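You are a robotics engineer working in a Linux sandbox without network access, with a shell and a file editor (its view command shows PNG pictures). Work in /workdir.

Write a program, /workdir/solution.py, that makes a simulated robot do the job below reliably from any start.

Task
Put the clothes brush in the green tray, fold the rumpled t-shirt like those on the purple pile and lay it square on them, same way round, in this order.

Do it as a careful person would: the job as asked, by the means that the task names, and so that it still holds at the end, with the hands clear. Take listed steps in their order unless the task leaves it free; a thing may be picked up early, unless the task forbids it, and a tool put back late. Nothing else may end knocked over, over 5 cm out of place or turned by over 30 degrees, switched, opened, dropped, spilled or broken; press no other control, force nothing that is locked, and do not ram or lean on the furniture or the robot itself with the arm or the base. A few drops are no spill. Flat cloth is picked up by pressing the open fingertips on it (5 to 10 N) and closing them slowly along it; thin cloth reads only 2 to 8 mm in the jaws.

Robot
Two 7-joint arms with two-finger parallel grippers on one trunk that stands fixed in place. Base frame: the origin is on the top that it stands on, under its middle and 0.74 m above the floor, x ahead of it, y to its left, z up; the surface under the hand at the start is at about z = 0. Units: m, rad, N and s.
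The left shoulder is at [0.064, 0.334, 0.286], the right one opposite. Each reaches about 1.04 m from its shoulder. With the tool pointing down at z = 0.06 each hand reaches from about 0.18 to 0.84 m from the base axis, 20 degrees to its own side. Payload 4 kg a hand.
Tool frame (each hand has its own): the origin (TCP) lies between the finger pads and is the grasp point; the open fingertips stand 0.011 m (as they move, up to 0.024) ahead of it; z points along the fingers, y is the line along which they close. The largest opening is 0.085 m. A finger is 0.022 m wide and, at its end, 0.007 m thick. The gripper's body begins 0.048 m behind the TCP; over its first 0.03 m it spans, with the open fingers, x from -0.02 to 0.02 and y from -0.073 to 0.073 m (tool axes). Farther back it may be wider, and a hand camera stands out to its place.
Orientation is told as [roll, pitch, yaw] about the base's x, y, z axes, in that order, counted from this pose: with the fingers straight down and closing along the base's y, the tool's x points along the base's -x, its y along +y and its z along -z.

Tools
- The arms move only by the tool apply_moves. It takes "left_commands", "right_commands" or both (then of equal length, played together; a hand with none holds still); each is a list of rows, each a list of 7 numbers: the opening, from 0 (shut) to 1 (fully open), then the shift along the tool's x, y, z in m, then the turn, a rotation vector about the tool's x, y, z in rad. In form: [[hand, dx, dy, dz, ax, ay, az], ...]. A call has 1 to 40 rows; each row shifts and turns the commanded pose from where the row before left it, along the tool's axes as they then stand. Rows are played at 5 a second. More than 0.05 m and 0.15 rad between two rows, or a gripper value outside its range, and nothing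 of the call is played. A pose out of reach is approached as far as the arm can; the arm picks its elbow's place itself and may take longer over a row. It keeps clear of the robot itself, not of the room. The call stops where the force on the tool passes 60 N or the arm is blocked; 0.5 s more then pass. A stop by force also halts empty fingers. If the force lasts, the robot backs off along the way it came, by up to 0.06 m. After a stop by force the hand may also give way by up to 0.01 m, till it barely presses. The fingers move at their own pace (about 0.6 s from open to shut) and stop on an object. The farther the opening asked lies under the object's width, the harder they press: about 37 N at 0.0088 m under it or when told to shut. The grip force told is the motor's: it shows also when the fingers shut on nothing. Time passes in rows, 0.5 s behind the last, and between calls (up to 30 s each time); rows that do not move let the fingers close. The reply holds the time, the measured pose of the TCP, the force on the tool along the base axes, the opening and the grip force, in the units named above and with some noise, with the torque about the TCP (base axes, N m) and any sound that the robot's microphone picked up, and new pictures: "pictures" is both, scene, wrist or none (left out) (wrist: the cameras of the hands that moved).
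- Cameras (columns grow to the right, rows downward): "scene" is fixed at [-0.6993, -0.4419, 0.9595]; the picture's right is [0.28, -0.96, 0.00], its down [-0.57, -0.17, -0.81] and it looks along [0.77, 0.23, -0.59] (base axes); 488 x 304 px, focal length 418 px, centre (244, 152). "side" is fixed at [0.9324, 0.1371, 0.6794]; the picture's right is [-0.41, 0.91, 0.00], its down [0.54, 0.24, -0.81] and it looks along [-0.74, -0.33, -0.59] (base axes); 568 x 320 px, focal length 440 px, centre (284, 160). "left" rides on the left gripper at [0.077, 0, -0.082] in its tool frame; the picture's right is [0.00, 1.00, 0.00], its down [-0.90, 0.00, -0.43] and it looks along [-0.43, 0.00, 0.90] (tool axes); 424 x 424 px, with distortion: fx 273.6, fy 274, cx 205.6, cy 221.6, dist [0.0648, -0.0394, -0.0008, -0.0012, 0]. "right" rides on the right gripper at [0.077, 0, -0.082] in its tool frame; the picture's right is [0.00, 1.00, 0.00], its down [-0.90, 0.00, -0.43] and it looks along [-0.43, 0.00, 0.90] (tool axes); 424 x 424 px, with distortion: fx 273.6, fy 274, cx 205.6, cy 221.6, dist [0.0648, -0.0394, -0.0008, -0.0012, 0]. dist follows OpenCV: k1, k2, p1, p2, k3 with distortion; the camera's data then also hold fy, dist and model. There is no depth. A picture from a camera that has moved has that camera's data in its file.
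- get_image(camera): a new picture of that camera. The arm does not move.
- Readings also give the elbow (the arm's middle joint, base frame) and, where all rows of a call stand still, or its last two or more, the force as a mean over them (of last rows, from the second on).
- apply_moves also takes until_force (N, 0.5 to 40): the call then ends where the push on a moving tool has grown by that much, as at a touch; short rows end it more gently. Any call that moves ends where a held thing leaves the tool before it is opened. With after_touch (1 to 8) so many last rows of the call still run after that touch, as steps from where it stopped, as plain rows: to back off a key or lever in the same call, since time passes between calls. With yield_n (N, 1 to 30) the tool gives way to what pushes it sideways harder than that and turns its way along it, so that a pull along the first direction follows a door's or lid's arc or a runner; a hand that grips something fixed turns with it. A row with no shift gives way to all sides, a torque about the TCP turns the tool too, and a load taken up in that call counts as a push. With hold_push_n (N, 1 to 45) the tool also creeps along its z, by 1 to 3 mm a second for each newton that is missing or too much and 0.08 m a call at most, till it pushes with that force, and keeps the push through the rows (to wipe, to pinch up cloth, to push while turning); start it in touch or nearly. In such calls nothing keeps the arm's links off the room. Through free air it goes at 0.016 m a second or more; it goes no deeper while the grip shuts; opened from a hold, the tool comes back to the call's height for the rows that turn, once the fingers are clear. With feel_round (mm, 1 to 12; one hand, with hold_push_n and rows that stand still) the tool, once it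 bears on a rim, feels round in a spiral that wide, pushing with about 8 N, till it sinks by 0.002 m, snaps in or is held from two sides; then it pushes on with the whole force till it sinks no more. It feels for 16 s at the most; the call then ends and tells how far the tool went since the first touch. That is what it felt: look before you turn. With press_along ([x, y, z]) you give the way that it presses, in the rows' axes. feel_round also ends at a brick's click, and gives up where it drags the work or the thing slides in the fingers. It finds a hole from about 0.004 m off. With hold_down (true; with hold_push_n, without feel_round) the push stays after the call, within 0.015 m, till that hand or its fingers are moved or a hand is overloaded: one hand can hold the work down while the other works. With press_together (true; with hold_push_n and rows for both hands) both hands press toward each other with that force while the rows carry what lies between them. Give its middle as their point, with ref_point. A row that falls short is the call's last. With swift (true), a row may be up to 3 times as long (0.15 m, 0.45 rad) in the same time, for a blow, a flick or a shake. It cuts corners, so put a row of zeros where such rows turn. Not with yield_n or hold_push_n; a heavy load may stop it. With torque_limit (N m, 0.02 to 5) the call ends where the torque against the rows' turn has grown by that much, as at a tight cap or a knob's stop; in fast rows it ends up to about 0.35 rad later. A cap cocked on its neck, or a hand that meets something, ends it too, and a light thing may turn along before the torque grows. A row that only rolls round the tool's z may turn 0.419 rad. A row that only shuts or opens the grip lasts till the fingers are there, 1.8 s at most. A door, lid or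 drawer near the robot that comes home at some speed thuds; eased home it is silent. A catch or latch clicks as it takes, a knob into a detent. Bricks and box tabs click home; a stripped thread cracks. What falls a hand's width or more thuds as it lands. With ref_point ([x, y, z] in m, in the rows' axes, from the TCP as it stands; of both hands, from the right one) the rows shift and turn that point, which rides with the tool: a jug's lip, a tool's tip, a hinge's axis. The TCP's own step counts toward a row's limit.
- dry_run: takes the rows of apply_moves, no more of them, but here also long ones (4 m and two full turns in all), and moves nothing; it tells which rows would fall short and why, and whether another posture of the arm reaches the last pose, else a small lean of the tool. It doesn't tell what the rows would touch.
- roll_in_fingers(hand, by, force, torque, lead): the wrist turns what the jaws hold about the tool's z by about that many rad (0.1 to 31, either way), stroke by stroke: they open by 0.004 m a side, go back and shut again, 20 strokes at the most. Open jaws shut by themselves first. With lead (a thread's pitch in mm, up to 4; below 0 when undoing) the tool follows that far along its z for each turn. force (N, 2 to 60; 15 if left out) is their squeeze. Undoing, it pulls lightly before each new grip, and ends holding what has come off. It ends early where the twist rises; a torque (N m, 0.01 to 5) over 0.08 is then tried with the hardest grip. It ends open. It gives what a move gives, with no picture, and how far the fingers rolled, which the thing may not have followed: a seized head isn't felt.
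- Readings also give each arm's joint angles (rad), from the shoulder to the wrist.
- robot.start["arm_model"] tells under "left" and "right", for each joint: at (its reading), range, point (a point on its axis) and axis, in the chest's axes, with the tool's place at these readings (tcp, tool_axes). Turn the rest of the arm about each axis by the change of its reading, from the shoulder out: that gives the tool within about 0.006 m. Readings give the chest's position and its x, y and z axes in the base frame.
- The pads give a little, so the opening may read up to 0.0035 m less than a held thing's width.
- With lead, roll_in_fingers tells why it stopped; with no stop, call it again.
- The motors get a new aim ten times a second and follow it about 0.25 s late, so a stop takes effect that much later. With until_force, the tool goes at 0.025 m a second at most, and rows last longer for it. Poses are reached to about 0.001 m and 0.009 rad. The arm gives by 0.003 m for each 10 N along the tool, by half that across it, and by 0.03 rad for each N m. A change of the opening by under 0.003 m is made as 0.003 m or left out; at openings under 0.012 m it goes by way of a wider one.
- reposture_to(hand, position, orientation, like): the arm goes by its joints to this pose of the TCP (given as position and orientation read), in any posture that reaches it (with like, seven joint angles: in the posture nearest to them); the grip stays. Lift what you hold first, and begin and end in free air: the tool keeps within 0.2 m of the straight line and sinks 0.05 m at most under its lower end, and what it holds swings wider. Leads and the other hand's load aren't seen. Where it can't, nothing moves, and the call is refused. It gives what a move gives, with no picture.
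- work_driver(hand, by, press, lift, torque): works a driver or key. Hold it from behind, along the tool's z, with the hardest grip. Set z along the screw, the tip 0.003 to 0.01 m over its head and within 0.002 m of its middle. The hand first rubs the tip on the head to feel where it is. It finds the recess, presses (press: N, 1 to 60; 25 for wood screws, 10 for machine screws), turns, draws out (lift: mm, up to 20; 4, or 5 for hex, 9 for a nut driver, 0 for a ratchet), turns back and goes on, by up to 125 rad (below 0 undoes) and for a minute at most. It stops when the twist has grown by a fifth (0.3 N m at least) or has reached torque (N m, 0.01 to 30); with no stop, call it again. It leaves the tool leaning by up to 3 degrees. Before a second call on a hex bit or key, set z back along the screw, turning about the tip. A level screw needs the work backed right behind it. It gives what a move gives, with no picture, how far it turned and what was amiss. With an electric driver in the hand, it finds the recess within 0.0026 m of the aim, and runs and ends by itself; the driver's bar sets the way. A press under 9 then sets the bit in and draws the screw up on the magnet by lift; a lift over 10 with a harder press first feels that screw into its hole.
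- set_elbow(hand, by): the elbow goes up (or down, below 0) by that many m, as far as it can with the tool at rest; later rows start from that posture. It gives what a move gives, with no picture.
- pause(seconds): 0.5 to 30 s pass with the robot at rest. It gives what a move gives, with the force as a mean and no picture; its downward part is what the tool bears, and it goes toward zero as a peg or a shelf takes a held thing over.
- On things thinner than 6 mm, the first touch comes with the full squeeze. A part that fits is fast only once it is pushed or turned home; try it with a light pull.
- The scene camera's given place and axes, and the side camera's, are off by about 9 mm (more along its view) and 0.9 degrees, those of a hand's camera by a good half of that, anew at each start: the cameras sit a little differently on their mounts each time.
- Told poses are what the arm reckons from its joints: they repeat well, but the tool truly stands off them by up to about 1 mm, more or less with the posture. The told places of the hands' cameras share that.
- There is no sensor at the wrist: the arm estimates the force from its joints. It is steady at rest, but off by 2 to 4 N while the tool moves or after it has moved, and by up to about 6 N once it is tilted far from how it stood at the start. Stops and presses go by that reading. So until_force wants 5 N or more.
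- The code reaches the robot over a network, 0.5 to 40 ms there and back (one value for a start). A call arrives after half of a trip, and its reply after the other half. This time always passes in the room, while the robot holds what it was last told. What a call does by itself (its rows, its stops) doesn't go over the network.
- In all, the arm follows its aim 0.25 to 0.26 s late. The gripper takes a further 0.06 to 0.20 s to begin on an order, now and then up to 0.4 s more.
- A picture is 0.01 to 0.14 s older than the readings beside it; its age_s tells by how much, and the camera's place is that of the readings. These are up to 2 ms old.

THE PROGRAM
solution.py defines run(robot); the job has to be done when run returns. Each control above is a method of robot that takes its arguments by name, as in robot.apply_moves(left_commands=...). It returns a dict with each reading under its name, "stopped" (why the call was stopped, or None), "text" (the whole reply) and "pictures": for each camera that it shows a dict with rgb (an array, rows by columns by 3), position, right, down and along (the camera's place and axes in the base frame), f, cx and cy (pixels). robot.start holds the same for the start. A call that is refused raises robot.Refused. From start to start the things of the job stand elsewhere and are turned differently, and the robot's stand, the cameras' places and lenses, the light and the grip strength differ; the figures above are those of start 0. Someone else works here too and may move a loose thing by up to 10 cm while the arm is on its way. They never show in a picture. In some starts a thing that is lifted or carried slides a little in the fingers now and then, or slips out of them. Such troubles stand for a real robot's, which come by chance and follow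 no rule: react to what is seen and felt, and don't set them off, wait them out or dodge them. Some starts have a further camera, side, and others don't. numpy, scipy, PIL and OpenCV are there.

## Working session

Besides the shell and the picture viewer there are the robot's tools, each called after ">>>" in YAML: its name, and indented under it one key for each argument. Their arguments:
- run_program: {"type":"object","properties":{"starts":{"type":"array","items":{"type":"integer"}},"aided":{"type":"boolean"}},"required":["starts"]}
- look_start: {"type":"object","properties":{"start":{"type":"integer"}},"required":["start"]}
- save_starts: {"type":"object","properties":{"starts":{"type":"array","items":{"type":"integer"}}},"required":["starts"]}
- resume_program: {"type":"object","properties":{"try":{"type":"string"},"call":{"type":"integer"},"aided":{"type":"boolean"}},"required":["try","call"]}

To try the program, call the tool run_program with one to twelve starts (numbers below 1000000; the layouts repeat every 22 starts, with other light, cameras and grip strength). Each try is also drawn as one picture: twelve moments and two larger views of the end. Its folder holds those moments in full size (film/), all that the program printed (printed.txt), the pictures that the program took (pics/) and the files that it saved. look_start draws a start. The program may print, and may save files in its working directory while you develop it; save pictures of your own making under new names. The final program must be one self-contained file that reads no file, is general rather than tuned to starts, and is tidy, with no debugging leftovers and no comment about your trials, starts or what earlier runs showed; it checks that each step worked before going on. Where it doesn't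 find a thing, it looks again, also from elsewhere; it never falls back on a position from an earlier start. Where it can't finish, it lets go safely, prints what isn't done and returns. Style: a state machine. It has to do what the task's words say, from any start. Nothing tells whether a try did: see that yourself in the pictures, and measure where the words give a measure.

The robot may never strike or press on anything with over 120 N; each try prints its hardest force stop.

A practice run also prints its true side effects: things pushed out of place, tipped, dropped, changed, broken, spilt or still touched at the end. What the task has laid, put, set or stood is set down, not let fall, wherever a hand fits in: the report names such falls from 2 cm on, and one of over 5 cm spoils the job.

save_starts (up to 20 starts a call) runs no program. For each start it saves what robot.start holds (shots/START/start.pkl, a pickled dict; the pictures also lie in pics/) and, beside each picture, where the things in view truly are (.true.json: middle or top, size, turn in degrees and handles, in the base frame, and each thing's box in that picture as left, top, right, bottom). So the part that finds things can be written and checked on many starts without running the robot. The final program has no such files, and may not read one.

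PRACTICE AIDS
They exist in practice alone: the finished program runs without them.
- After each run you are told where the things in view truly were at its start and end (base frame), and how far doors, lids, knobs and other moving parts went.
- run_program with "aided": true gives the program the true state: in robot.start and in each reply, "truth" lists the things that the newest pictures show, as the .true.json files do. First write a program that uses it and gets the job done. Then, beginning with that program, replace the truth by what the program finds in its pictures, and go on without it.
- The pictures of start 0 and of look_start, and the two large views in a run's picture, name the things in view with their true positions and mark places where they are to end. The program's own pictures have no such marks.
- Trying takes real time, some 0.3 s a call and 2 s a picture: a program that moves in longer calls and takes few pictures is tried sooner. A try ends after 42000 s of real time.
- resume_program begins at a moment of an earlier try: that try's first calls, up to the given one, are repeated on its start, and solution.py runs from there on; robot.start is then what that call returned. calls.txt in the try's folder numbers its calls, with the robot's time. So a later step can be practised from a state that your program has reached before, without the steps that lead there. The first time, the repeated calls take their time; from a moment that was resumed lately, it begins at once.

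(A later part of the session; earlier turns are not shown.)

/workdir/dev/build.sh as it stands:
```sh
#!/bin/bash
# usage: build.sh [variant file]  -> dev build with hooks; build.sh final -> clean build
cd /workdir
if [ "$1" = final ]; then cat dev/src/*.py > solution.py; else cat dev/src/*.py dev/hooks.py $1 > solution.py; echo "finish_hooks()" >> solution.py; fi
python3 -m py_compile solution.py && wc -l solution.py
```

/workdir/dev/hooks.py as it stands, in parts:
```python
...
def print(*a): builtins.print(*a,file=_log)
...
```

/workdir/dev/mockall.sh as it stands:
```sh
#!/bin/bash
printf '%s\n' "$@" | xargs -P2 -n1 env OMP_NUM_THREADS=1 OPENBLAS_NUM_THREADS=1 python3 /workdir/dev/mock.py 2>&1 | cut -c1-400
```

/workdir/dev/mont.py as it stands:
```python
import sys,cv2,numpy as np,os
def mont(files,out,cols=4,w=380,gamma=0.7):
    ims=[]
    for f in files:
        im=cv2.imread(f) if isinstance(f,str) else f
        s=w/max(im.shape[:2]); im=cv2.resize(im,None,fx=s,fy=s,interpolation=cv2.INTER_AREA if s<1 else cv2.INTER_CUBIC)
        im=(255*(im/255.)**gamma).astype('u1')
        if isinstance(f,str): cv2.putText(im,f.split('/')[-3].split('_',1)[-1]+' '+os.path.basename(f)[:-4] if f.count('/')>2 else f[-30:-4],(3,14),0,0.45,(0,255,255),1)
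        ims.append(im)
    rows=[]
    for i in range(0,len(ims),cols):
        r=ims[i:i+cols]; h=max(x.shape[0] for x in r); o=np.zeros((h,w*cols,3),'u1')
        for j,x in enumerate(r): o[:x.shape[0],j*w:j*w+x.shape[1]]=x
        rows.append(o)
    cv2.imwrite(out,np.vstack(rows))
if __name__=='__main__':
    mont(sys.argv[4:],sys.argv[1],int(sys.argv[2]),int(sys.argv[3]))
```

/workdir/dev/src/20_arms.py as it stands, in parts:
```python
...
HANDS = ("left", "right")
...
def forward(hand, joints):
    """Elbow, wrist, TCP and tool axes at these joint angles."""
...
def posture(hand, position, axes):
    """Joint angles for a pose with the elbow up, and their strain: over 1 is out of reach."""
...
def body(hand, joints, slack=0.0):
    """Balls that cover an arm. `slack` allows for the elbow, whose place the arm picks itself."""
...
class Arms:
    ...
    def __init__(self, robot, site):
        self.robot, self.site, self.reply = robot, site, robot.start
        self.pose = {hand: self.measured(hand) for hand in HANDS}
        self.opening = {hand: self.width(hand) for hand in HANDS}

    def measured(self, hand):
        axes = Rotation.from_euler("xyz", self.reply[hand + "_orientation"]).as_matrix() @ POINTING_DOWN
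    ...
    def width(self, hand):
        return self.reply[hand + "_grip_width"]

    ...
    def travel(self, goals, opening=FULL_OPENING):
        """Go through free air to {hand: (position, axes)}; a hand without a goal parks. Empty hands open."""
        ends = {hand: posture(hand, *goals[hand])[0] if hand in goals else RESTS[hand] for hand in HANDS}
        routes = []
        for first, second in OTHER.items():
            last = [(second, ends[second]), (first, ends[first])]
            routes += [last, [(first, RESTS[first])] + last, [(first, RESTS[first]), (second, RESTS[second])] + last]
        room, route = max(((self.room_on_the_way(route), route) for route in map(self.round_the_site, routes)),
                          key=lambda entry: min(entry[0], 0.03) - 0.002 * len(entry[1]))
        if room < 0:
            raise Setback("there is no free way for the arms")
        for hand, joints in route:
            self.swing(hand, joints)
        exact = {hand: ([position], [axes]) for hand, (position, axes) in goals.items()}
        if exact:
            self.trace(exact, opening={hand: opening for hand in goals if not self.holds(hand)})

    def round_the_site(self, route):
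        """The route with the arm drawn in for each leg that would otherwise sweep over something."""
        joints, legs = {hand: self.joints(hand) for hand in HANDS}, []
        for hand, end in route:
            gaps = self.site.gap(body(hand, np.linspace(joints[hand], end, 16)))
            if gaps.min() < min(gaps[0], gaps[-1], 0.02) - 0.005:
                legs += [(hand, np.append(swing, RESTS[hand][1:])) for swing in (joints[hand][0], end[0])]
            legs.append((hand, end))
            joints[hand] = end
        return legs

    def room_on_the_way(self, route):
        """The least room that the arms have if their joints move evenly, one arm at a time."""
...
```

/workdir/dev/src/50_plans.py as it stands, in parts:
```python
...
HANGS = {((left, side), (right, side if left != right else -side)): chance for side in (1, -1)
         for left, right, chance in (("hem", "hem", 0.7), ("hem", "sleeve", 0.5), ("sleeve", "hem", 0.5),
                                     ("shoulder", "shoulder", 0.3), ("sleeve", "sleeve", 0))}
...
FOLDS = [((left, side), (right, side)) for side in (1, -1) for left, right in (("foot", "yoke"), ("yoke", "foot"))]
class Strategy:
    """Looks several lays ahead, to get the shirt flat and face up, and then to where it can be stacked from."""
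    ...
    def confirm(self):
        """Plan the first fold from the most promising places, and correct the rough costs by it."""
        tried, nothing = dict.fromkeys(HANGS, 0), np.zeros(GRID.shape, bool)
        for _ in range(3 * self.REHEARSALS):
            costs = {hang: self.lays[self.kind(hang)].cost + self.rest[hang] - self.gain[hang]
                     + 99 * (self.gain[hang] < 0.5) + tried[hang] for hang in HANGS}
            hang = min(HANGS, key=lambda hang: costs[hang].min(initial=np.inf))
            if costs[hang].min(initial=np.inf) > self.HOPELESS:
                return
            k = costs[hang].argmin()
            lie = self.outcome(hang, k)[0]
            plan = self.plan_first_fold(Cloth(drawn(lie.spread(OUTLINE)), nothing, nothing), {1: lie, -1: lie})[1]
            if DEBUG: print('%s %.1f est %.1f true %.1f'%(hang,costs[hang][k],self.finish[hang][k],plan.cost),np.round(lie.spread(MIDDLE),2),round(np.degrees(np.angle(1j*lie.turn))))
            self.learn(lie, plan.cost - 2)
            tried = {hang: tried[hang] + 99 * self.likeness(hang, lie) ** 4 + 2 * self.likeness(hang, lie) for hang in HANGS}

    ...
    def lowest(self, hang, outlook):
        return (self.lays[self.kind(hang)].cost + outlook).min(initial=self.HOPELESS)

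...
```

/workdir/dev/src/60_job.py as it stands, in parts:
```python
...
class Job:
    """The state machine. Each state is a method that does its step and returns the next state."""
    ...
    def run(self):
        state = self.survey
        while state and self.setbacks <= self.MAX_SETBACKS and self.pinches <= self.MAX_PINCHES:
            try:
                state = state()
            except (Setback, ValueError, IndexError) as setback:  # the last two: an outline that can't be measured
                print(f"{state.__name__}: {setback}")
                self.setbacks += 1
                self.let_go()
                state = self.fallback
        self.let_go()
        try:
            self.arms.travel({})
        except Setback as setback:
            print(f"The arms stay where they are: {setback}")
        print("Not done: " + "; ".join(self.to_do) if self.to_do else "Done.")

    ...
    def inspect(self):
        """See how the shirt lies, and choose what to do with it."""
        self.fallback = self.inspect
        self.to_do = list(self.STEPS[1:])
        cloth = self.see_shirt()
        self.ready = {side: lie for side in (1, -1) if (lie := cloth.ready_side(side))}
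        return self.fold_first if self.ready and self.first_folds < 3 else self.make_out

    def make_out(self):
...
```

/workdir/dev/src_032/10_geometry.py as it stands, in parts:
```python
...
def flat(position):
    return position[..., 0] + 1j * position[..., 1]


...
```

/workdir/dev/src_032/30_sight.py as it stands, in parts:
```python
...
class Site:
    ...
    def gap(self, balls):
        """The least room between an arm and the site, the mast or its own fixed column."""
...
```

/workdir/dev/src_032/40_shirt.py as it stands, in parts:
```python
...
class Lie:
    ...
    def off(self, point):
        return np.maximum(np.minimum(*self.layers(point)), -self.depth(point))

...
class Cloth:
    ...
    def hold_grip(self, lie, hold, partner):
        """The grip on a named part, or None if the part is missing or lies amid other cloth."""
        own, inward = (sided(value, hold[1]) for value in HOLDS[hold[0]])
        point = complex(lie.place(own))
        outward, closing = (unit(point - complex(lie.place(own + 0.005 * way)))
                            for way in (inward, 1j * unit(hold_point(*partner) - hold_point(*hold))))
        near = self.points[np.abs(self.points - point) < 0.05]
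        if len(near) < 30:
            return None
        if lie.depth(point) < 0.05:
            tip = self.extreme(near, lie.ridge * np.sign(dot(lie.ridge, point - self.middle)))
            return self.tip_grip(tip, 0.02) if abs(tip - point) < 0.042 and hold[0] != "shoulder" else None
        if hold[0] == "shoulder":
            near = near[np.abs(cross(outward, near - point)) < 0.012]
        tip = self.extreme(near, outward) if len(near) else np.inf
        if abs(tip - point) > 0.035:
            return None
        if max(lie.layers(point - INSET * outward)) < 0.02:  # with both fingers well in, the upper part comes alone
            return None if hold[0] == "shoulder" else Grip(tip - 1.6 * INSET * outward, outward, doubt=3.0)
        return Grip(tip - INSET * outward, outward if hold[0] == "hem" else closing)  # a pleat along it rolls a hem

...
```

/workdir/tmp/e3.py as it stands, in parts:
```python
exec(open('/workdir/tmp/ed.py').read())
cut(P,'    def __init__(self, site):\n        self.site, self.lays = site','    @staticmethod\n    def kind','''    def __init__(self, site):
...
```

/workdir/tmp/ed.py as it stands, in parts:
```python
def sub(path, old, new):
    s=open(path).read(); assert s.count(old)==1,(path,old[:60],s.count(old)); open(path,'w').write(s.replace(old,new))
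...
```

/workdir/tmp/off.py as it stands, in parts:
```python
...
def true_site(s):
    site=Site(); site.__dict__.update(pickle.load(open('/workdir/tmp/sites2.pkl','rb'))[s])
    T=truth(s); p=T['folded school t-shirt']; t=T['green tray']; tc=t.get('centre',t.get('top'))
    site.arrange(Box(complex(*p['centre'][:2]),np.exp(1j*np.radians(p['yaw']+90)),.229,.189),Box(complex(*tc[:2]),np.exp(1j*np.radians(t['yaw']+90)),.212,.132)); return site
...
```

```bash
cd /workdir && cat tmp/ed.py && cat > tmp/e40.py <<'EOF'
exec(open('tmp/ed.py').read())
s=open(P).read()
s=''.join(l for l in s.splitlines(True) if 'if DEBUG' not in l)
open(P,'w').write(s)
sub(J,"while state and self.setbacks <= self.MAX_SETBACKS and self.pinches <= self.MAX_PINCHES:","while state and self.setbacks <= self.MAX_SETBACKS:")
sub(J,'''        return self.fold_first if self.ready and self.first_folds < 3 else self.make_out
''','''        if self.pinches > self.MAX_PINCHES:
            print("The shirt could not be got to lie flat.")
            return None
        return self.fold_first if self.ready and self.first_folds < 3 else self.make_out
''')
sub(S,'''        near = self.points[np.abs(self.points - point) < 0.05]
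        if len(near) < 30:''','''        near = self.points[np.abs(self.points - point) < 0.06]
        if len(near) < 40:''')
sub(S,"        if abs(tip - point) > 0.035:","        if abs(tip - point) > (0.045 if hold[0] == \"hem\" else 0.035):")
EOF
python3 tmp/e40.py && grep -n DEBUG dev/src/*.py; cat dev/mock.py | head -120
```

```text
def sub(path, old, new):
    s=open(path).read(); assert s.count(old)==1,(path,old[:60],s.count(old)); open(path,'w').write(s.replace(old,new))
def cut(path, start, end, new=''):
    s=open(path).read(); i=s.index(start); j=s.index(end,i) if end else len(s); open(path,'w').write(s[:i]+new+s[j:])
G,A,V,S,W,B,P,J=['/workdir/dev/src/'+n+'.py' for n in '10_geometry 20_arms 30_sight 40_shirt 45_paths 48_brush 50_plans 60_job'.split()]
# geometric stand-in for robot and cloth: checks logic, row limits, reach and clearances
import sys,os,pickle,json,copy,glob,builtins,traceback
s=int(sys.argv[1]); d=f'/workdir/tmp/m_start{s}'; os.makedirs(d,exist_ok=True); os.chdir(d)
for f in glob.glob('*'): os.remove(f)
sys.path.insert(0,'/workdir'); import importlib.util
spec=importlib.util.spec_from_file_location('sol','/workdir/solution.py'); sol=importlib.util.module_from_spec(spec); sys.modules['sol']=sol; spec.loader.exec_module(sol); globals().update({k:v for k,v in vars(sol).items() if not k.startswith('__')})
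rng=np.random.default_rng(s); L=s%22; SLIP=float(os.environ.get('SLIP',0))
S=pickle.load(open('/workdir/tmp/sites_plain.pkl','rb'))[L]
class Mock:
    class Refused(Exception): pass
    def __init__(m):
        m.start=pickle.load(open(f'/workdir/shots/{L}/start.pkl','rb')); m.st={k:v for k,v in m.start.items() if k!='pictures'}; m.st['text']=''
        m.p={h:np.array(m.st[h+'_position']) for h in HANDS}; m.R={h:Rotation.from_euler('xyz',m.st[h+'_orientation']).as_matrix()@POINTING_DOWN for h in HANDS}
        m.pile=Box(*S['pile'],0.229,0.189); m.tray=Box(*S['tray'],0.21,0.13); m.brush=Box(*S['brush'],0.15,0.042); m.bz=0.096; m.bh=None
        m.own=GRID[(OFF_SHIRT<0)&(np.abs(GRID.real)<0.228)]; m.pos=S['heap']+0.12*unit(m.own-MIDDLE)*np.abs(np.sin(m.own.real*17+m.own.imag*11))*(0.8+0.2*np.cos(3*np.angle(m.own-MIDDLE))); m.face=-np.ones(len(m.own)); m.layer=np.zeros(len(m.own)); m.z=0.004; m.folds=0
        m.held={}; m.path={}; m.sq={h:complex(*rng.normal(0,0.007,2)) for h in HANDS}; print('true squint',{h:np.round(v*1e3,1) for h,v in m.sq.items()})
        tex=cv2.GaussianBlur(rng.normal(size=GRID.shape),(0,0),2)*20; bg=np.where(S['surface'][...,None],[160,150,130],np.where(S['furniture'][...,None],[110,60,25],[140,105,65]))+tex[...,None]; m.bg=bg.clip(0,255).astype('u1')
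        m.print=at(EMBLEM.mask(),m.own)&((m.own.imag<0.268)|(rng.random(len(m.own))<0.35)); m.bad=0
    def apply_moves(m,swift=False,until_force=None,**kw):
        hs=[h for h in HANDS if h+'_commands' in kw]; n=len(kw[hs[0]+'_commands']); assert 0<n<=40 and all(len(kw[h+'_commands'])==n for h in hs); m.st['stopped']=None
        for i in range(n):
            Q={}
            for h in hs:
                r=kw[h+'_commands'][i]; k=3 if swift else 1
                assert 0<=r[0]<=1 and np.linalg.norm(r[1:4])<=0.05*k and np.linalg.norm(r[4:])<=0.15*k,(h,i,r,swift)
                m.p[h]=m.p[h]+m.R[h]@r[1:4]; m.R[h]=m.R[h]@Rotation.from_rotvec(r[4:]).as_matrix()
                q,c=posture(h,m.p[h],m.R[h]); old=np.array(m.st[h+'_joint angles'])*JOINT_SIGNS[h]; q[6]+=2*np.pi*np.round((old[6]-q[6])/2/np.pi)
                if c>1.6 and m.st['t']>3 or abs(q[6])>3.05 or m.p[h][2]<0.017: print('BAD pose',h,np.round(m.p[h],3),np.round(q,2),c); m.bad+=1
                m.st[h+'_joint angles']=q*JOINT_SIGNS[h]; m.grip(h,r[0]*0.085)
            g=gap_between(*[body(h,np.array(m.st[h+'_joint angles'])*JOINT_SIGNS[h]) for h in HANDS])
            if g<0.01: print('BAD gap',g); m.bad+=1
            if m.held and rng.random()<SLIP and all(m.p[h][2]>0.06 for h in m.held):
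                h=list(m.held)[0]; del m.held[h]; m.st[h+'_grip_width']=0.; m.st['stopped']='slip'; m.folds=0; m.pos=flat(m.p[h])+0.1*unit(m.own-MIDDLE)*np.abs(np.sin(m.own.real*17+m.own.imag*11)); break
        for h in hs: m.st[h+'_position']=m.p[h].tolist(); m.st[h+'_orientation']=Rotation.from_matrix(m.R[h]@POINTING_DOWN.T).as_euler('xyz').tolist()
        if m.held and all(m.open[h] for h in m.held): m.drop()
        m.st['t']+=0.5+0.2*n; return dict(m.st)
    def reposture_to(m,hand,position,orientation,like):
        q=np.array(like)*JOINT_SIGNS[hand]; path=np.linspace(np.array(m.st[hand+'_joint angles'])*JOINT_SIGNS[hand],q,12)
        g=gap_between(body(hand,path),body(OTHER[hand],np.array(m.st[OTHER[hand]+'_joint angles'])*JOINT_SIGNS[OTHER[hand]])).min()
        if g<0.005 or abs(q[6])>3.05: print('BAD reposture',g,q); m.bad+=1
        m.p[hand]=np.array(position); m.R[hand]=Rotation.from_euler('xyz',orientation).as_matrix()@POINTING_DOWN
        m.st.update({hand+'_position':position,hand+'_orientation':orientation,hand+'_joint angles':like,'stopped':None}); m.st['t']+=3; return dict(m.st)
    open={}
    def grip(m,h,w):
        p=m.p[h]; was=m.st[h+'_grip_width']; m.open[h]=w>0.02; p=p+0.01*m.R[h][:,2]*[1,1,0]; yaw=np.angle(flat(m.R[h][:,1]))
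        if m.bh==h:
            m.brush=replace(m.brush,centre=flat(p),along=1j*np.exp(1j*yaw)); m.bz=p[2]+0.009
            if w>0.045: m.bh=None; m.bz=0.038
            else: w=0.0416
        elif w<0.04<was and abs(flat(p)-m.brush.centre)<0.02 and abs(p[2]-m.bz)<0.02: m.bh=h; w=0.0416
        if w<0.003:
            k=np.abs(m.pos-flat(p))<0.012
            if h not in m.held and p[2]<0.06+m.z and k.any() and was>0.003: m.held[h]=np.flatnonzero(k)[np.argmin(np.abs(m.pos[k]-flat(p)))]; m.path[h]=[]
            if h in m.held: w=0.005; m.path[h].append((flat(p),p[2],yaw))
        m.st[h+'_grip_width']=w
    def drop(m):
        P={h:np.array(m.path[h]) for h in m.held}; H_=dict(m.held); m.held={}; h=list(P)[0]; a=P[h]; top=a[:,1].real.max(); end=a[-1,0]
        if top<0.045: return
        far=a[np.abs(a[:,0]-end)>0.05]; back=unit(far[-1,0]-end) if len(far) else 1
        if len(P)==2: (l0,l1),(r0,r1)=[P[h][[0,-1],0] for h in HANDS]; own=m.own[list(H_.values())]
        if len(P)==2 and (np.abs(np.abs(own.real)-0.082)<0.025).all() and abs(own[0].imag-own[1].imag)>0.3 or m.folds==2 and len(P)==2:
            E=unit(l1-r1); rel=(m.pos-(l0+r0)/2)*E/unit(l0-r0); k=dot(back,rel)<0
            rel[k]=mirror(rel[k],0,E); m.face[k]*=-1; m.layer[k]=2*m.layer.min()-1-m.layer[k]; m.folds+=1; m.pos=(l1+r1)/2+rel
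            if m.folds==3: m.z=0.074; m.pos=m.pos-0.03*back
        elif len(P)==1:
            r=m.own-m.own[H_[h]]; m.pos=end+back*(np.abs(r)+1j*0.07*np.sin(4*np.angle(r))*np.minimum(np.abs(r)/0.2,1)*np.minimum((np.abs(r).max()-np.abs(r))/0.1+0.2,1)); m.face=np.sign(np.cos(4*np.angle(r))); m.layer=np.angle(r); m.folds=0; m.z=0.004
        else:
            l,r=m.own[H_['left']],m.own[H_['right']]; A,B=P['left'][-1,0],P['right'][-1,0]; w=(m.own-(l+r)/2)/unit(l-r); E=unit(A-B); sd=np.sign(cross(E,back))
            v=w.imag*np.sign(w.imag.mean()); v=np.where(v.min()>-0.06,v,np.abs(v))
            m.pos=(A+B)/2-0.015*back+E*w.real*np.clip(abs(A-B)/abs(l-r),0,1)+1j*E*sd*v; m.face=sd*np.where(v==w.imag,1,-1); m.layer=np.sign(w.imag); m.folds=0
    def get_image(m,camera):
        R=m.R[camera]; p=dict(m.start['pictures'][camera]); c,sn=np.cos(CAMERA_PITCH),np.sin(CAMERA_PITCH); p.update(position=m.p[camera]+R@CAMERA_IN_TOOL,right=R[:,1],down=R@[-c,0,-sn],along=R@[-sn,0,c])
        e=m.sq[camera]; al=p['along']+e.real*p['right']-e.imag*p['down']; al/=np.linalg.norm(al); ri=np.cross(p['down'],al); ri/=np.linalg.norm(ri); v=View.__new__(View); v.picture=p; v.position=p['position']; v.axes=np.array([ri,np.cross(al,ri),al])
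        K=np.array([[p['f'],0,p['cx']],[0,p['fy'],p['cy']],[0,0,1.]]); n=cv2.undistortPoints(np.stack(np.meshgrid(np.arange(424.),np.arange(424.)),-1).reshape(-1,1,2),K,np.array(p['dist']))[:,0]
        d=np.c_[n,np.ones(len(n))]@v.axes; z=(flat(v.position-d*v.position[2]/np.minimum(d[:,2:],-0.01))-CORNER)/CELL
        im=cv2.remap(m.bg,np.float32(z.imag).reshape(424,424),np.float32(z.real).reshape(424,424),cv2.INTER_LINEAR,borderValue=(140,105,65))
        def px(z,h): return np.int32(np.round(np.stack(v.pixels(xyz(z,h)),-1)*8))
        def vis(z,h): return (xyz(np.mean(z),h)-v.position)@v.axes[2]>0.08
        def prism(z,lo,hi,col):
            for h in np.linspace(lo,hi,6):
                if vis(z,h): cv2.fillPoly(im,[px(spaced(z,60),h)],col,cv2.LINE_AA,3)
        def cloth():
            r=274*0.0032/max(v.position[2]-m.z,0.1)*8; o=np.argsort(m.layer,kind='stable')
            for q,w in zip(px(m.pos[o],m.z).tolist(),(m.print&(m.face>0))[o]): cv2.circle(im,q,int(r),(160,145,135) if w else (75,22,60),-1,8,3)
        prism(m.tray.corners(),0,0.025,(35,90,35))
        if m.z<0.05: cloth()
        prism(m.pile.centre+m.pile.along*PILE_OUTLINE,0,0.06,(75,22,60)); prism(Box(m.pile.centre-0.041*m.pile.along,m.pile.along,0.02,0.12).corners(),0.06,0.06,(160,145,135))
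        if m.z>=0.05: cloth()
        prism(m.brush.corners(),m.bz-0.01,m.bz,(190,125,52))
        p['rgb']=(im+rng.normal(0,2,im.shape)).clip(0,255).astype('u1'); return {'pictures':{camera:p},'stopped':None}
m=Mock()
try: sol.run(m)
except Exception: builtins.print(traceback.format_exc()[-900:])
log=open('log.txt').read().split('\n'); ab={'draw_out':'D','open_strip':'O','spread':'S','fold_first':'F','fold_second':'G','take_off':'X','stack':'T'}
own=(m.pos-m.pile.centre)/m.pile.along; neck=own[np.abs(m.own-0.4j)<0.01].mean()
builtins.print(s,'t%.0f'%m.st['t'],'bad',m.bad,' '.join(ab.get(l.split()[2],l.split()[2][7:])+l.split()[3] for l in log if l.startswith('picture') and len(l.split())>3),'|',[l[:60] for l in log if ': ' in l and not l.startswith((' ','true'))][:4],log[-2][:20],'neck %.3f %.3f'%(neck.real,neck.imag))
```

```bash
cd /workdir; ls runs | tail -15; ls shots | head -50 | tr '\n' ' '
```

```text
031_start132
031_start138
031_start144
032_start155
032_start156
032_start158
032_start159
032_start160
032_start161
032_start162
032_start163
032_start164
032_start165
032_start166
032_start175
0 1 10 11 12 13 14 15 16 17 18 19 2 20 21 22 23 3 4 5 6 7 8 9 
```

```bash
cd /workdir && cat > dev/v17.py <<'EOF'
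Job.MAX_PINCHES=34
EOF
dev/build.sh dev/v17.py && time dev/mockall.sh 0 2 3 5 6 12
```

```text
2146 solution.py
2 t290 bad 0 D0.7 D0.9 O1.5 hesl14.0 F3.5 G0.4 T1.2 | [] Done. neck 0.085 0.018
3 t247 bad 0 D1.9 D2.1 O12.6 D7.2 O11.7 | ['inspect: there is no free way for the arms', 'inspect: there is no free way for the arms', 'inspect: there is no free way for the arms', 'inspect: there is no free way for the arms'] Not done: fold the t neck 0.057 0.407
0 t303 bad 0 D0.6 D0.4 O1.7 hesl8.3 F4.3 G0.3 T4.4 | [] Done. neck 0.087 0.002
6 t285 bad 0 D0.7 D0.7 O2.3 hesl19.1 F5.9 G0.7 T1.8 | [] Done. neck 0.084 0.013
5 t293 bad 0 D0.9 D0.9 O3.6 shsh16.7 F5.1 G0.7 T3.3 | [] Done. neck 0.083 0.004
12 t325 bad 3 D0.7 D0.8 O2.5 shsh23.9 slsl22.2 hehe20.0 F7.2 G1.1 T2.5 | [] Done. neck 0.084 -0.019
real	3m49.227s
user	6m40.048s
sys	0m24.460s
```

```bash
cd /workdir && grep -n -B6 -A3 BAD tmp/m_start12/log.txt | cut -c1-220 | head -50; echo ------; grep -n -m1 -B22 -A6 "no free way" tmp/m_start3/log.txt | cut -c1-220
```

```text
127-   t152.7 r0 repost l [0.495 -0.170 0.136] dq 0.00 
128-   t155.7 r0 repost r [0.284 -0.338 0.134] dq 0.00 
129-   t156.4 +0.7 r0 n1 l [0.495 -0.170 0.136] F[0 0 0] w40.0 dq[0.0 0.0 -0.0] r [0.284 -0.338 0.134] F[0 0 0] w40.0 dq[0.0 0.0 0.0]  
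130-   t157.7 +1.3 r0 n4 l [0.460 -0.202 0.055] F[0 0 0] w40.0 dq[-0.0 0.0 0.0] r [0.279 -0.358 0.055] F[0 0 0] w40.0 dq[0.0 0.0 -0.0]  
131-   t158.8 +1.1 r0 n3 l [0.460 -0.202 0.025] F[0 0 0] w40.0 dq[-0.0 0.0 0.0] r [0.279 -0.358 0.025] F[0 0 0] w40.0 dq[-0.0 0.0 0.0]  
132-   t160.3 +1.5 r0 n5 l [0.460 -0.202 0.027] F[0 0 0] w5.0 dq[-0.0 0.0 0.0] r [0.279 -0.358 0.027] F[0 0 0] w5.0 dq[-0.0 0.0 0.0]  
133:BAD gap 0.007933417
134:BAD gap 0.008067736
135-   t162.2 +1.9 r0 n7 swift l [0.457 -0.264 0.457] F[0 0 0] w5.0 dq[-0.0 0.0 0.0] r [0.319 -0.387 0.457] F[0 0 0] w5.0 dq[0.0 0.0 -0.0]  
136-   t163.3 +1.1 r0 n3 until l [0.480 -0.244 0.457] F[0 0 0] w5.0 dq[-0.0 0.0 0.0] r [0.297 -0.407 0.457] F[0 0 0] w5.0 dq[0.0 0.0 -0.0]  
137-   t168.6 +5.3 r0 n24 swift l [0.244 -0.272 0.035] F[0 0 0] w5.0 dq[0.0 0.0 0.0] r [0.383 -0.465 0.033] F[0 0 0] w5.0 dq[0.0 0.0 -0.0]  
--
197-   t236.6 r0 repost l [0.232 -0.253 0.135] dq 0.00 
198-   t239.6 r0 repost r [0.514 -0.368 0.134] dq 0.00 
199-   t240.3 +0.7 r0 n1 l [0.232 -0.253 0.135] F[0 0 0] w40.0 dq[0.0 0.0 -0.0] r [0.514 -0.368 0.134] F[0 0 0] w40.0 dq[0.0 0.0 -0.0]  
200-   t241.4 +1.1 r0 n3 l [0.198 -0.271 0.055] F[0 0 0] w40.0 dq[0.0 0.0 0.0] r [0.528 -0.372 0.054] F[0 0 0] w40.0 dq[-0.0 0.0 -0.0]  
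201-   t242.5 +1.1 r0 n3 l [0.198 -0.271 0.025] F[0 0 0] w40.0 dq[0.0 0.0 -0.0] r [0.528 -0.372 0.024] F[0 0 0] w40.0 dq[-0.0 0.0 -0.0]  
202-   t244.0 +1.5 r0 n5 l [0.198 -0.271 0.027] F[0 0 0] w5.0 dq[0.0 0.0 -0.0] r [0.528 -0.372 0.026] F[0 0 0] w5.0 dq[-0.0 0.0 -0.0]  
203:BAD pose left [ 0.245 -0.089  0.412] [-1.13  0.56 -0.    0.78 -0.05  2.03 -0.02] 1.6145307477595252
204-   t252.5 +8.5 r0 n40 l [0.426 0.010 0.313] F[0 0 0] w5.0 dq[-0.0 0.0 0.0] r [0.155 -0.218 0.309] F[0 0 0] w5.0 dq[0.0 0.0 -0.0]  
205-   t254.2 +1.7 r0 n6 l [0.518 -0.116 0.173] F[0 0 0] w5.0 dq[-0.0 0.0 0.0] r [0.242 -0.337 0.171] F[0 0 0] w5.0 dq[0.0 0.0 -0.0]  
206-   t256.5 +2.3 r0 n9 l [0.626 -0.265 0.034] F[0 0 0] w5.0 dq[-0.0 0.0 0.0] r [0.349 -0.485 0.034] F[0 0 0] w5.0 dq[0.0 0.0 0.0]  
------
152-   t207.7 +0.7 r0 n1 l [0.190 -0.049 0.553] F[0 0 0] w85.0 dq[0.0 0.0 -0.0]  
153-shirt area 0.0472 box 0.437 x 0.153 print 0.0000 views 1 (0.282,-0.307)
154-== make_out t 207.6999999999999
155-  fit False 42.5
156-  fit True 29.4
157-== open_strip t 207.6999999999999
158-  plan left (0.202,-0.140) -> (0.341,-0.477) lean 0.00 max 0.62 end 0.54 cost 11.66
159-  plan right (0.353,-0.520) -> (-0.054,-0.277) lean 0.04 max 0.85 end 0.79 cost 11.66
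160-picture 5 open_strip 11.7
161-   t210.7 r0 repost r [0.353 -0.520 0.133] dq 0.00 
162-   t213.7 r0 repost l [0.202 -0.140 0.133] dq 0.00 
163-   t214.4 +0.7 r0 n1 l [0.202 -0.140 0.133] F[0 0 0] w40.0 dq[0.0 0.0 0.0] r [0.353 -0.520 0.133] F[0 0 0] w40.0 dq[-0.0 0.0 -0.0]  
164-   t215.5 +1.1 r0 n3 l [0.202 -0.140 0.053] F[0 0 0] w40.0 dq[0.0 0.0 0.0] r [0.353 -0.520 0.053] F[0 0 0] w40.0 dq[0.0 0.0 0.0]  
165-   t216.6 +1.1 r0 n3 l [0.202 -0.140 0.023] F[0 0 0] w40.0 dq[0.0 0.0 0.0] r [0.353 -0.520 0.023] F[0 0 0] w40.0 dq[0.0 0.0 0.0]  
166-   t218.1 +1.5 r0 n5 l [0.202 -0.140 0.025] F[0 0 0] w5.0 dq[0.0 0.0 0.0] r [0.353 -0.520 0.025] F[0 0 0] w5.0 dq[0.0 0.0 0.0]  
167-   t220.0 +1.9 r0 n7 swift l [0.213 -0.151 0.393] F[0 0 0] w5.0 dq[0.0 0.0 0.0] r [0.345 -0.481 0.396] F[0 0 0] w5.0 dq[0.0 0.0 -0.0]  
168-   t221.7 +1.7 r0 n6 until l [0.192 -0.098 0.393] F[0 0 0] w5.0 dq[0.0 0.0 0.0] r [0.366 -0.535 0.396] F[0 0 0] w5.0 dq[0.0 0.0 -0.0]  
169-   t228.0 +6.3 r0 n29 swift l [0.353 -0.483 0.035] F[0 0 0] w5.0 dq[0.0 0.0 0.0] r [-0.066 -0.271 0.034] F[0 0 0] w5.0 dq[0.0 0.0 -0.0]  
170-   t228.7 +0.7 r0 n1 l [0.353 -0.483 0.035] F[0 0 0] w24.0 dq[0.0 0.0 0.0] r [-0.066 -0.271 0.034] F[0 0 0] w24.0 dq[0.0 0.0 -0.0]  
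171-   t229.6 +0.9 r0 n2 l [0.339 -0.510 0.039] F[0 0 0] w24.0 dq[0.0 0.0 0.0] r [-0.079 -0.297 0.038] F[0 0 0] w24.0 dq[0.0 0.0 0.0]  
172-   t230.9 +1.3 r0 n4 l [0.317 -0.466 0.149] F[0 0 0] w24.0 dq[0.0 0.0 0.0] r [-0.116 -0.251 0.149] F[0 0 0] w24.0 dq[-0.0 0.0 -0.0]  
173-== inspect t 230.8999999999999
174:inspect: there is no free way for the arms
175-   t231.6 +0.7 r0 n1 l [0.317 -0.466 0.149] F[0 0 0] w60.0 dq[0.0 0.0 0.0] r [-0.116 -0.251 0.149] F[0 0 0] w60.0 dq[-0.0 0.0 -0.0]  
176-   t232.5 +0.9 r0 n2 l [0.317 -0.466 0.200] F[0 0 0] w60.0 dq[0.0 0.0 0.0] r [-0.116 -0.251 0.200] F[0 0 0] w60.0 dq[-0.0 0.0 -0.0]  
177-== inspect t 232.4999999999999
178-inspect: there is no free way for the arms
179-   t233.2 +0.7 r0 n1 l [0.317 -0.466 0.200] F[0 0 0] w60.0 dq[0.0 0.0 0.0] r [-0.116 -0.251 0.200] F[0 0 0] w60.0 dq[-0.0 0.0 -0.0]  
180-== inspect t 233.19999999999987
```

```bash
cd /workdir && cat tmp/t_l3.py; cat tmp/off.py; python3 tmp/t_l3.py 3 6 12
```

```text
exec(open('/workdir/tmp/off.py').read())
ims=[]
for s in map(int,sys.argv[1:]):
    site=true_site(s); T=truth(s)
    im=np.zeros(GRID.shape+(3,),'u1'); im[site.surface]=(150,150,150); im[site.room>0.02]=(200,200,200); im[site.furniture<0]=(30,60,110); im[site.tall<0]=(0,0,120)
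    im[(site.room>0.02)&(site.ease['left']<1)]=(170,230,170); im[(site.room>0.02)&(site.ease['right']<1)]=(170,200,250); im[(site.room>0.02)&(site.ease['right']<1)&(site.ease['left']<1)]=(255,255,255)
    im[site.pile.mask()]=(140,30,140); im[site.tray.mask()]=(40,160,40); poly(im,np.array([site.pile.centre,site.pile.centre+0.15*site.pile.along]),(0,255,255))
    for b in (0j,*BASE.values()): im[np.abs(GRID-b)<0.05]=(0,0,0)
    poly(im,0.9+0.5j-1*OUTLINE*1j*-1,(0,255,255))
    ims.append(cv2.resize(up(im)[20:330,30:520],None,fx=1.8,fy=1.8)); print(s,site.pile,site.tray,{k:(v.get('centre') or v.get('middle') or v.get('top')) for k,v in T.items()})
cv2.imwrite('/workdir/tmp/a.png',np.hstack(ims))
import glob,pickle,json,sys,time
sys.path.insert(0,'/workdir/dev')
from mont import mont
for f in sorted(glob.glob('/workdir/dev/src/[1-5]*.py')): exec(compile(open(f).read(),f,'exec'))
np.set_printoptions(precision=3,suppress=True,linewidth=200)
def load(s): return pickle.load(open(glob.glob(f'/workdir/runs/00[89]_start{s}/survey.pkl')[0],'rb'))
def truth(s):
    T={}
    for c in('scene','side','left','right'):
        for t in json.load(open(f'/workdir/shots/{s}/pics/000_{c}.true.json'))['things']:
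            n=t['name']
            if n.startswith('folded') and t['centre'][2]<0.05: continue
            T.setdefault(n,{}).update(t)
    return T
def toolpose(p):
    y=p['right']; x=-0.902*p['down']-0.431*p['along']; R=np.stack([x,y,np.cross(x,y)],1); return p['position']-R@CAMERA_IN_TOOL,R
def views(s):
    V=load(s); P=[r['pictures'][h] for h,r in V]; white={h:table_colour([p for p,(g,_) in zip(P[:12],V) if g==h]) for h in HANDS}; out=[]
    for i,(h,r) in enumerate(V):
        o=P[i^1] if i<12 else P[0 if h=='right' else 1]
        balls=np.vstack([body(h,posture(h,*toolpose(P[i]))[0])[:9],body(OTHER[h],posture(OTHER[h],*toolpose(o))[0],0.1),MAST_BALLS])
        out.append(View(P[i],balls,0.085,white[h]))
    return out
def px(z): i=(np.asarray(z)-CORNER)/CELL; return np.int32(np.round(np.stack([i.imag,i.real],-1)))
def poly(im,z,col,closed_=True): cv2.polylines(im,[px(z)],closed_,col,1)
def edge(im,m,col): cv2.drawContours(im,cv2.findContours(m.astype('u1'),cv2.RETR_LIST,cv2.CHAIN_APPROX_NONE)[0],-1,col,1)
def up(im): return np.ascontiguousarray(im[::-1,::-1])
PAL=np.array([(0,0,0),(200,200,200),(90,140,170),(140,30,140),(40,160,40),(0,140,255),(120,60,30)],'u1')
def true_site(s):
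    site=Site(); site.__dict__.update(pickle.load(open('/workdir/tmp/sites2.pkl','rb'))[s])
    T=truth(s); p=T['folded school t-shirt']; t=T['green tray']; tc=t.get('centre',t.get('top'))
    site.arrange(Box(complex(*p['centre'][:2]),np.exp(1j*np.radians(p['yaw']+90)),.229,.189),Box(complex(*tc[:2]),np.exp(1j*np.radians(t['yaw']+90)),.212,.132)); return site
def cloth_of(f):
    m,e,h,p,t=pickle.load(open(f,'rb')); u=lambda b:np.unpackbits(b)[:GRID.size].reshape(GRID.shape).astype(bool)
    return Cloth(u(m),u(e),u(h))
def state(run,s,n):
    f=(f'/workdir/runs/{run}_start{s}' if run!='m' else f'/workdir/tmp/m_start{s}')+f'/m_{n:02d}.pkl'; p,t=pickle.load(open(f,'rb'))[3:]
    site=true_site(s%22); site.arrange(Box(**p),Box(**t)); return cloth_of(f),site
3 Box(centre=(0.217+0.092j), along=np.complex128(-0.9205048534524404+0.39073112848927377j), length=0.229, width=0.189) Box(centre=(0.164-0.516j), along=np.complex128(-0.8746197071393959-0.48480962024633695j), length=0.212, width=0.132) {'clothes brush': [0.209, 0.086, 0.079], 'green tray': [0.164, -0.516, 0.013], 'small t-shirt': [0.205, -0.221, 0.026], 'folded school t-shirt': [0.217, 0.092, 0.052]}
6 Box(centre=(0.262-0.047j), along=np.complex128(-0.6427876096865395-0.7660444431189779j), length=0.229, width=0.189) Box(centre=(0.627-0.449j), along=np.complex128(-0.46947156278589075-0.882947592858927j), length=0.212, width=0.132) {'clothes brush': [0.266, -0.056, 0.079], 'green tray': [0.627, -0.449, 0.013], 'small t-shirt': [0.451, -0.155, 0.026], 'folded school t-shirt': [0.262, -0.047, 0.052], 'laundry tray': [0.665, -0.891, 0.03]}
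12 Box(centre=(0.271-0.038j), along=np.complex128(-0.9510565162951536-0.3090169943749473j), length=0.229, width=0.189) Box(centre=(0.629-0.447j), along=np.complex128(-0.7986355100472928-0.6018150231520484j), length=0.212, width=0.132) {'clothes brush': [0.269, -0.048, 0.079], 'green tray': [0.629, -0.447, 0.004], 'small t-shirt': [0.49, -0.291, 0.026], 'folded school t-shirt': [0.271, -0.038, 0.052]}
```

View /workdir/tmp/a.png

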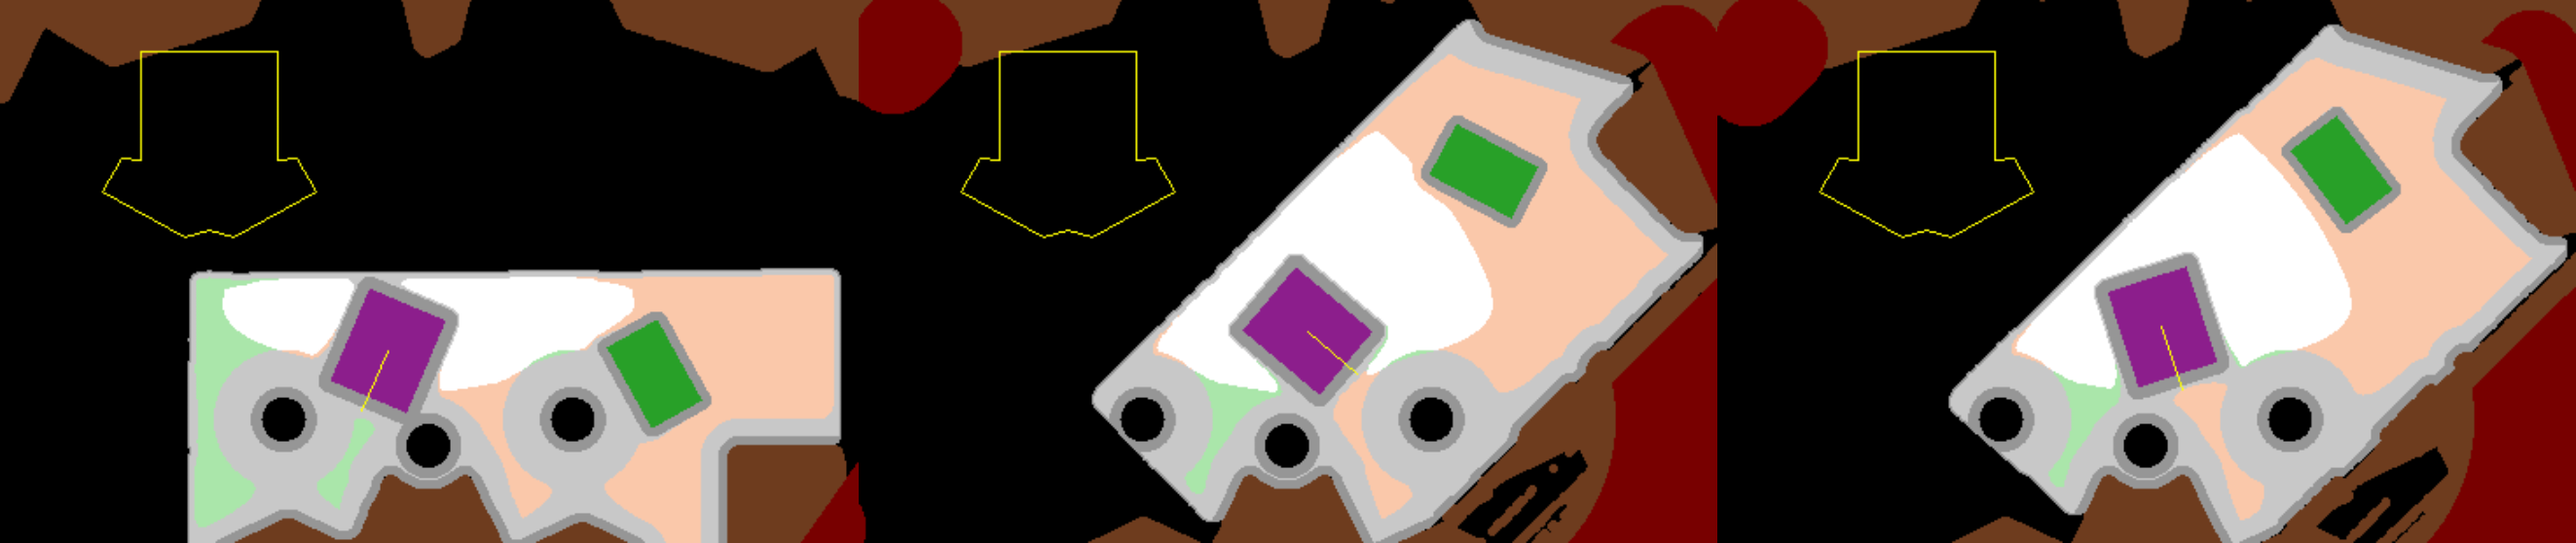

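```bash
cd /workdir && cat > tmp/e41.py <<'EOF'
exec(open('tmp/ed.py').read())
sub(A,'''        room, route = max(((self.room_on_the_way(route), route) for route in map(self.round_the_site, routes)),
                          key=lambda entry: min(entry[0], 0.03) - 0.002 * len(entry[1]))
        if room < 0:
''','''        room, route = self.roomiest(routes)
        if room < 0:
            room, route = self.roomiest([[leg] + route for leg in self.ways_out() for route in routes[2::3]])
        if room < 0:
''')
sub(A,'''    def round_the_site(self, route):
''','''    def roomiest(self, routes):
        return max(((self.room_on_the_way(route), route) for route in map(self.round_the_site, routes)),
                   key=lambda entry: min(entry[0], 0.03) - 0.002 * len(entry[1]))

    def ways_out(self):
        """First legs to try where an arm is hemmed in."""
        for hand in HANDS:
            joints = self.joints(hand) * [1, 1, 0, 1, 1, 1, 1]
            joints = joints + self.chance.normal(size=(600, 7)) * [0.6, 0.5, 0, 0.5, 0.4, 0.5, 0.4]
            again, strain = posture(hand, *forward(hand, joints)[2:])
            fit = (strain < 1) & (np.abs(again - joints).max(1) < 0.01) & (self.site.gap(body(hand, joints)) > 0.02)
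            yield from ((hand, end) for end in [self.joints(hand), *joints[fit][:40]])

    def round_the_site(self, route):
''')
sub(A,'''        self.opening = {hand: self.width(hand) for hand in HANDS}
''','''        self.opening = {hand: self.width(hand) for hand in HANDS}
        self.chance = np.random.default_rng(0)
''')
EOF
python3 tmp/e41.py && dev/build.sh dev/v17.py && time dev/mockall.sh 3; cat > tmp/t_h.py <<'EOF'
exec(open('/workdir/tmp/off.py').read())
for s in map(int,sys.argv[1:]):
    t=time.time(); st=Strategy(true_site(s))
    print(s,'%.0fs'%(time.time()-t),'folds',[round(float(st.lowest(f,st.rest[f])),1) for f in FOLDS],'hangs',[round(float(st.lowest(h,st.rest[h]-st.gain[h])),1) for h in HANGS],flush=True)
EOF
python3 tmp/t_h.py 3 6 12 14
```

```text
2161 solution.py
3 t1398 bad 0 D1.9 D2.1 O12.6 D7.2 O11.7 D1.9 O12.6 D7.2 O11.7 D1.9 O12.6 D7.2 O11.7 D1.9 O13.8 D7.4 O11.6 D1.9 O12.6 D7.2 O11.7 D1.9 O12.6 D7.2 O11.7 D1.9 O13.8 D7.5 O11.6 D1.9 O12.6 D7.6 O11.5 D1.9 O12.7 | ['inspect: there is no free way for the arms', 'inspect: there is no free way for the arms', 'Not done: fold the t-shirt; lay it on the pile'] Not done: fold the t neck -0.028 0.246
3 3s folds [40.0, 40.0, 40.0, 40.0] hangs [40.0, 40.0, 40.0, 40.0, 40.0, 40.0, 40.0, 40.0, 40.0, 40.0]
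6 46s folds [3.4, 5.4, 3.7, 40.0] hangs [17.1, 15.6, 19.9, 20.7, 24.2, 14.1, 19.3, 19.0, 18.6, 18.1]
12 40s folds [4.3, 40.0, 3.3, 37.5] hangs [21.3, 15.8, 25.1, 19.0, 24.0, 17.8, 18.9, 22.3, 20.1, 22.1]
14 74s folds [5.3, 2.7, 40.0, 5.4] hangs [14.5, 11.8, 15.2, 14.5, 20.2, 9.2, 14.6, 12.5, 14.7, 15.0]
real	1m47.248s
user	1m38.097s
sys	0m11.617s
```

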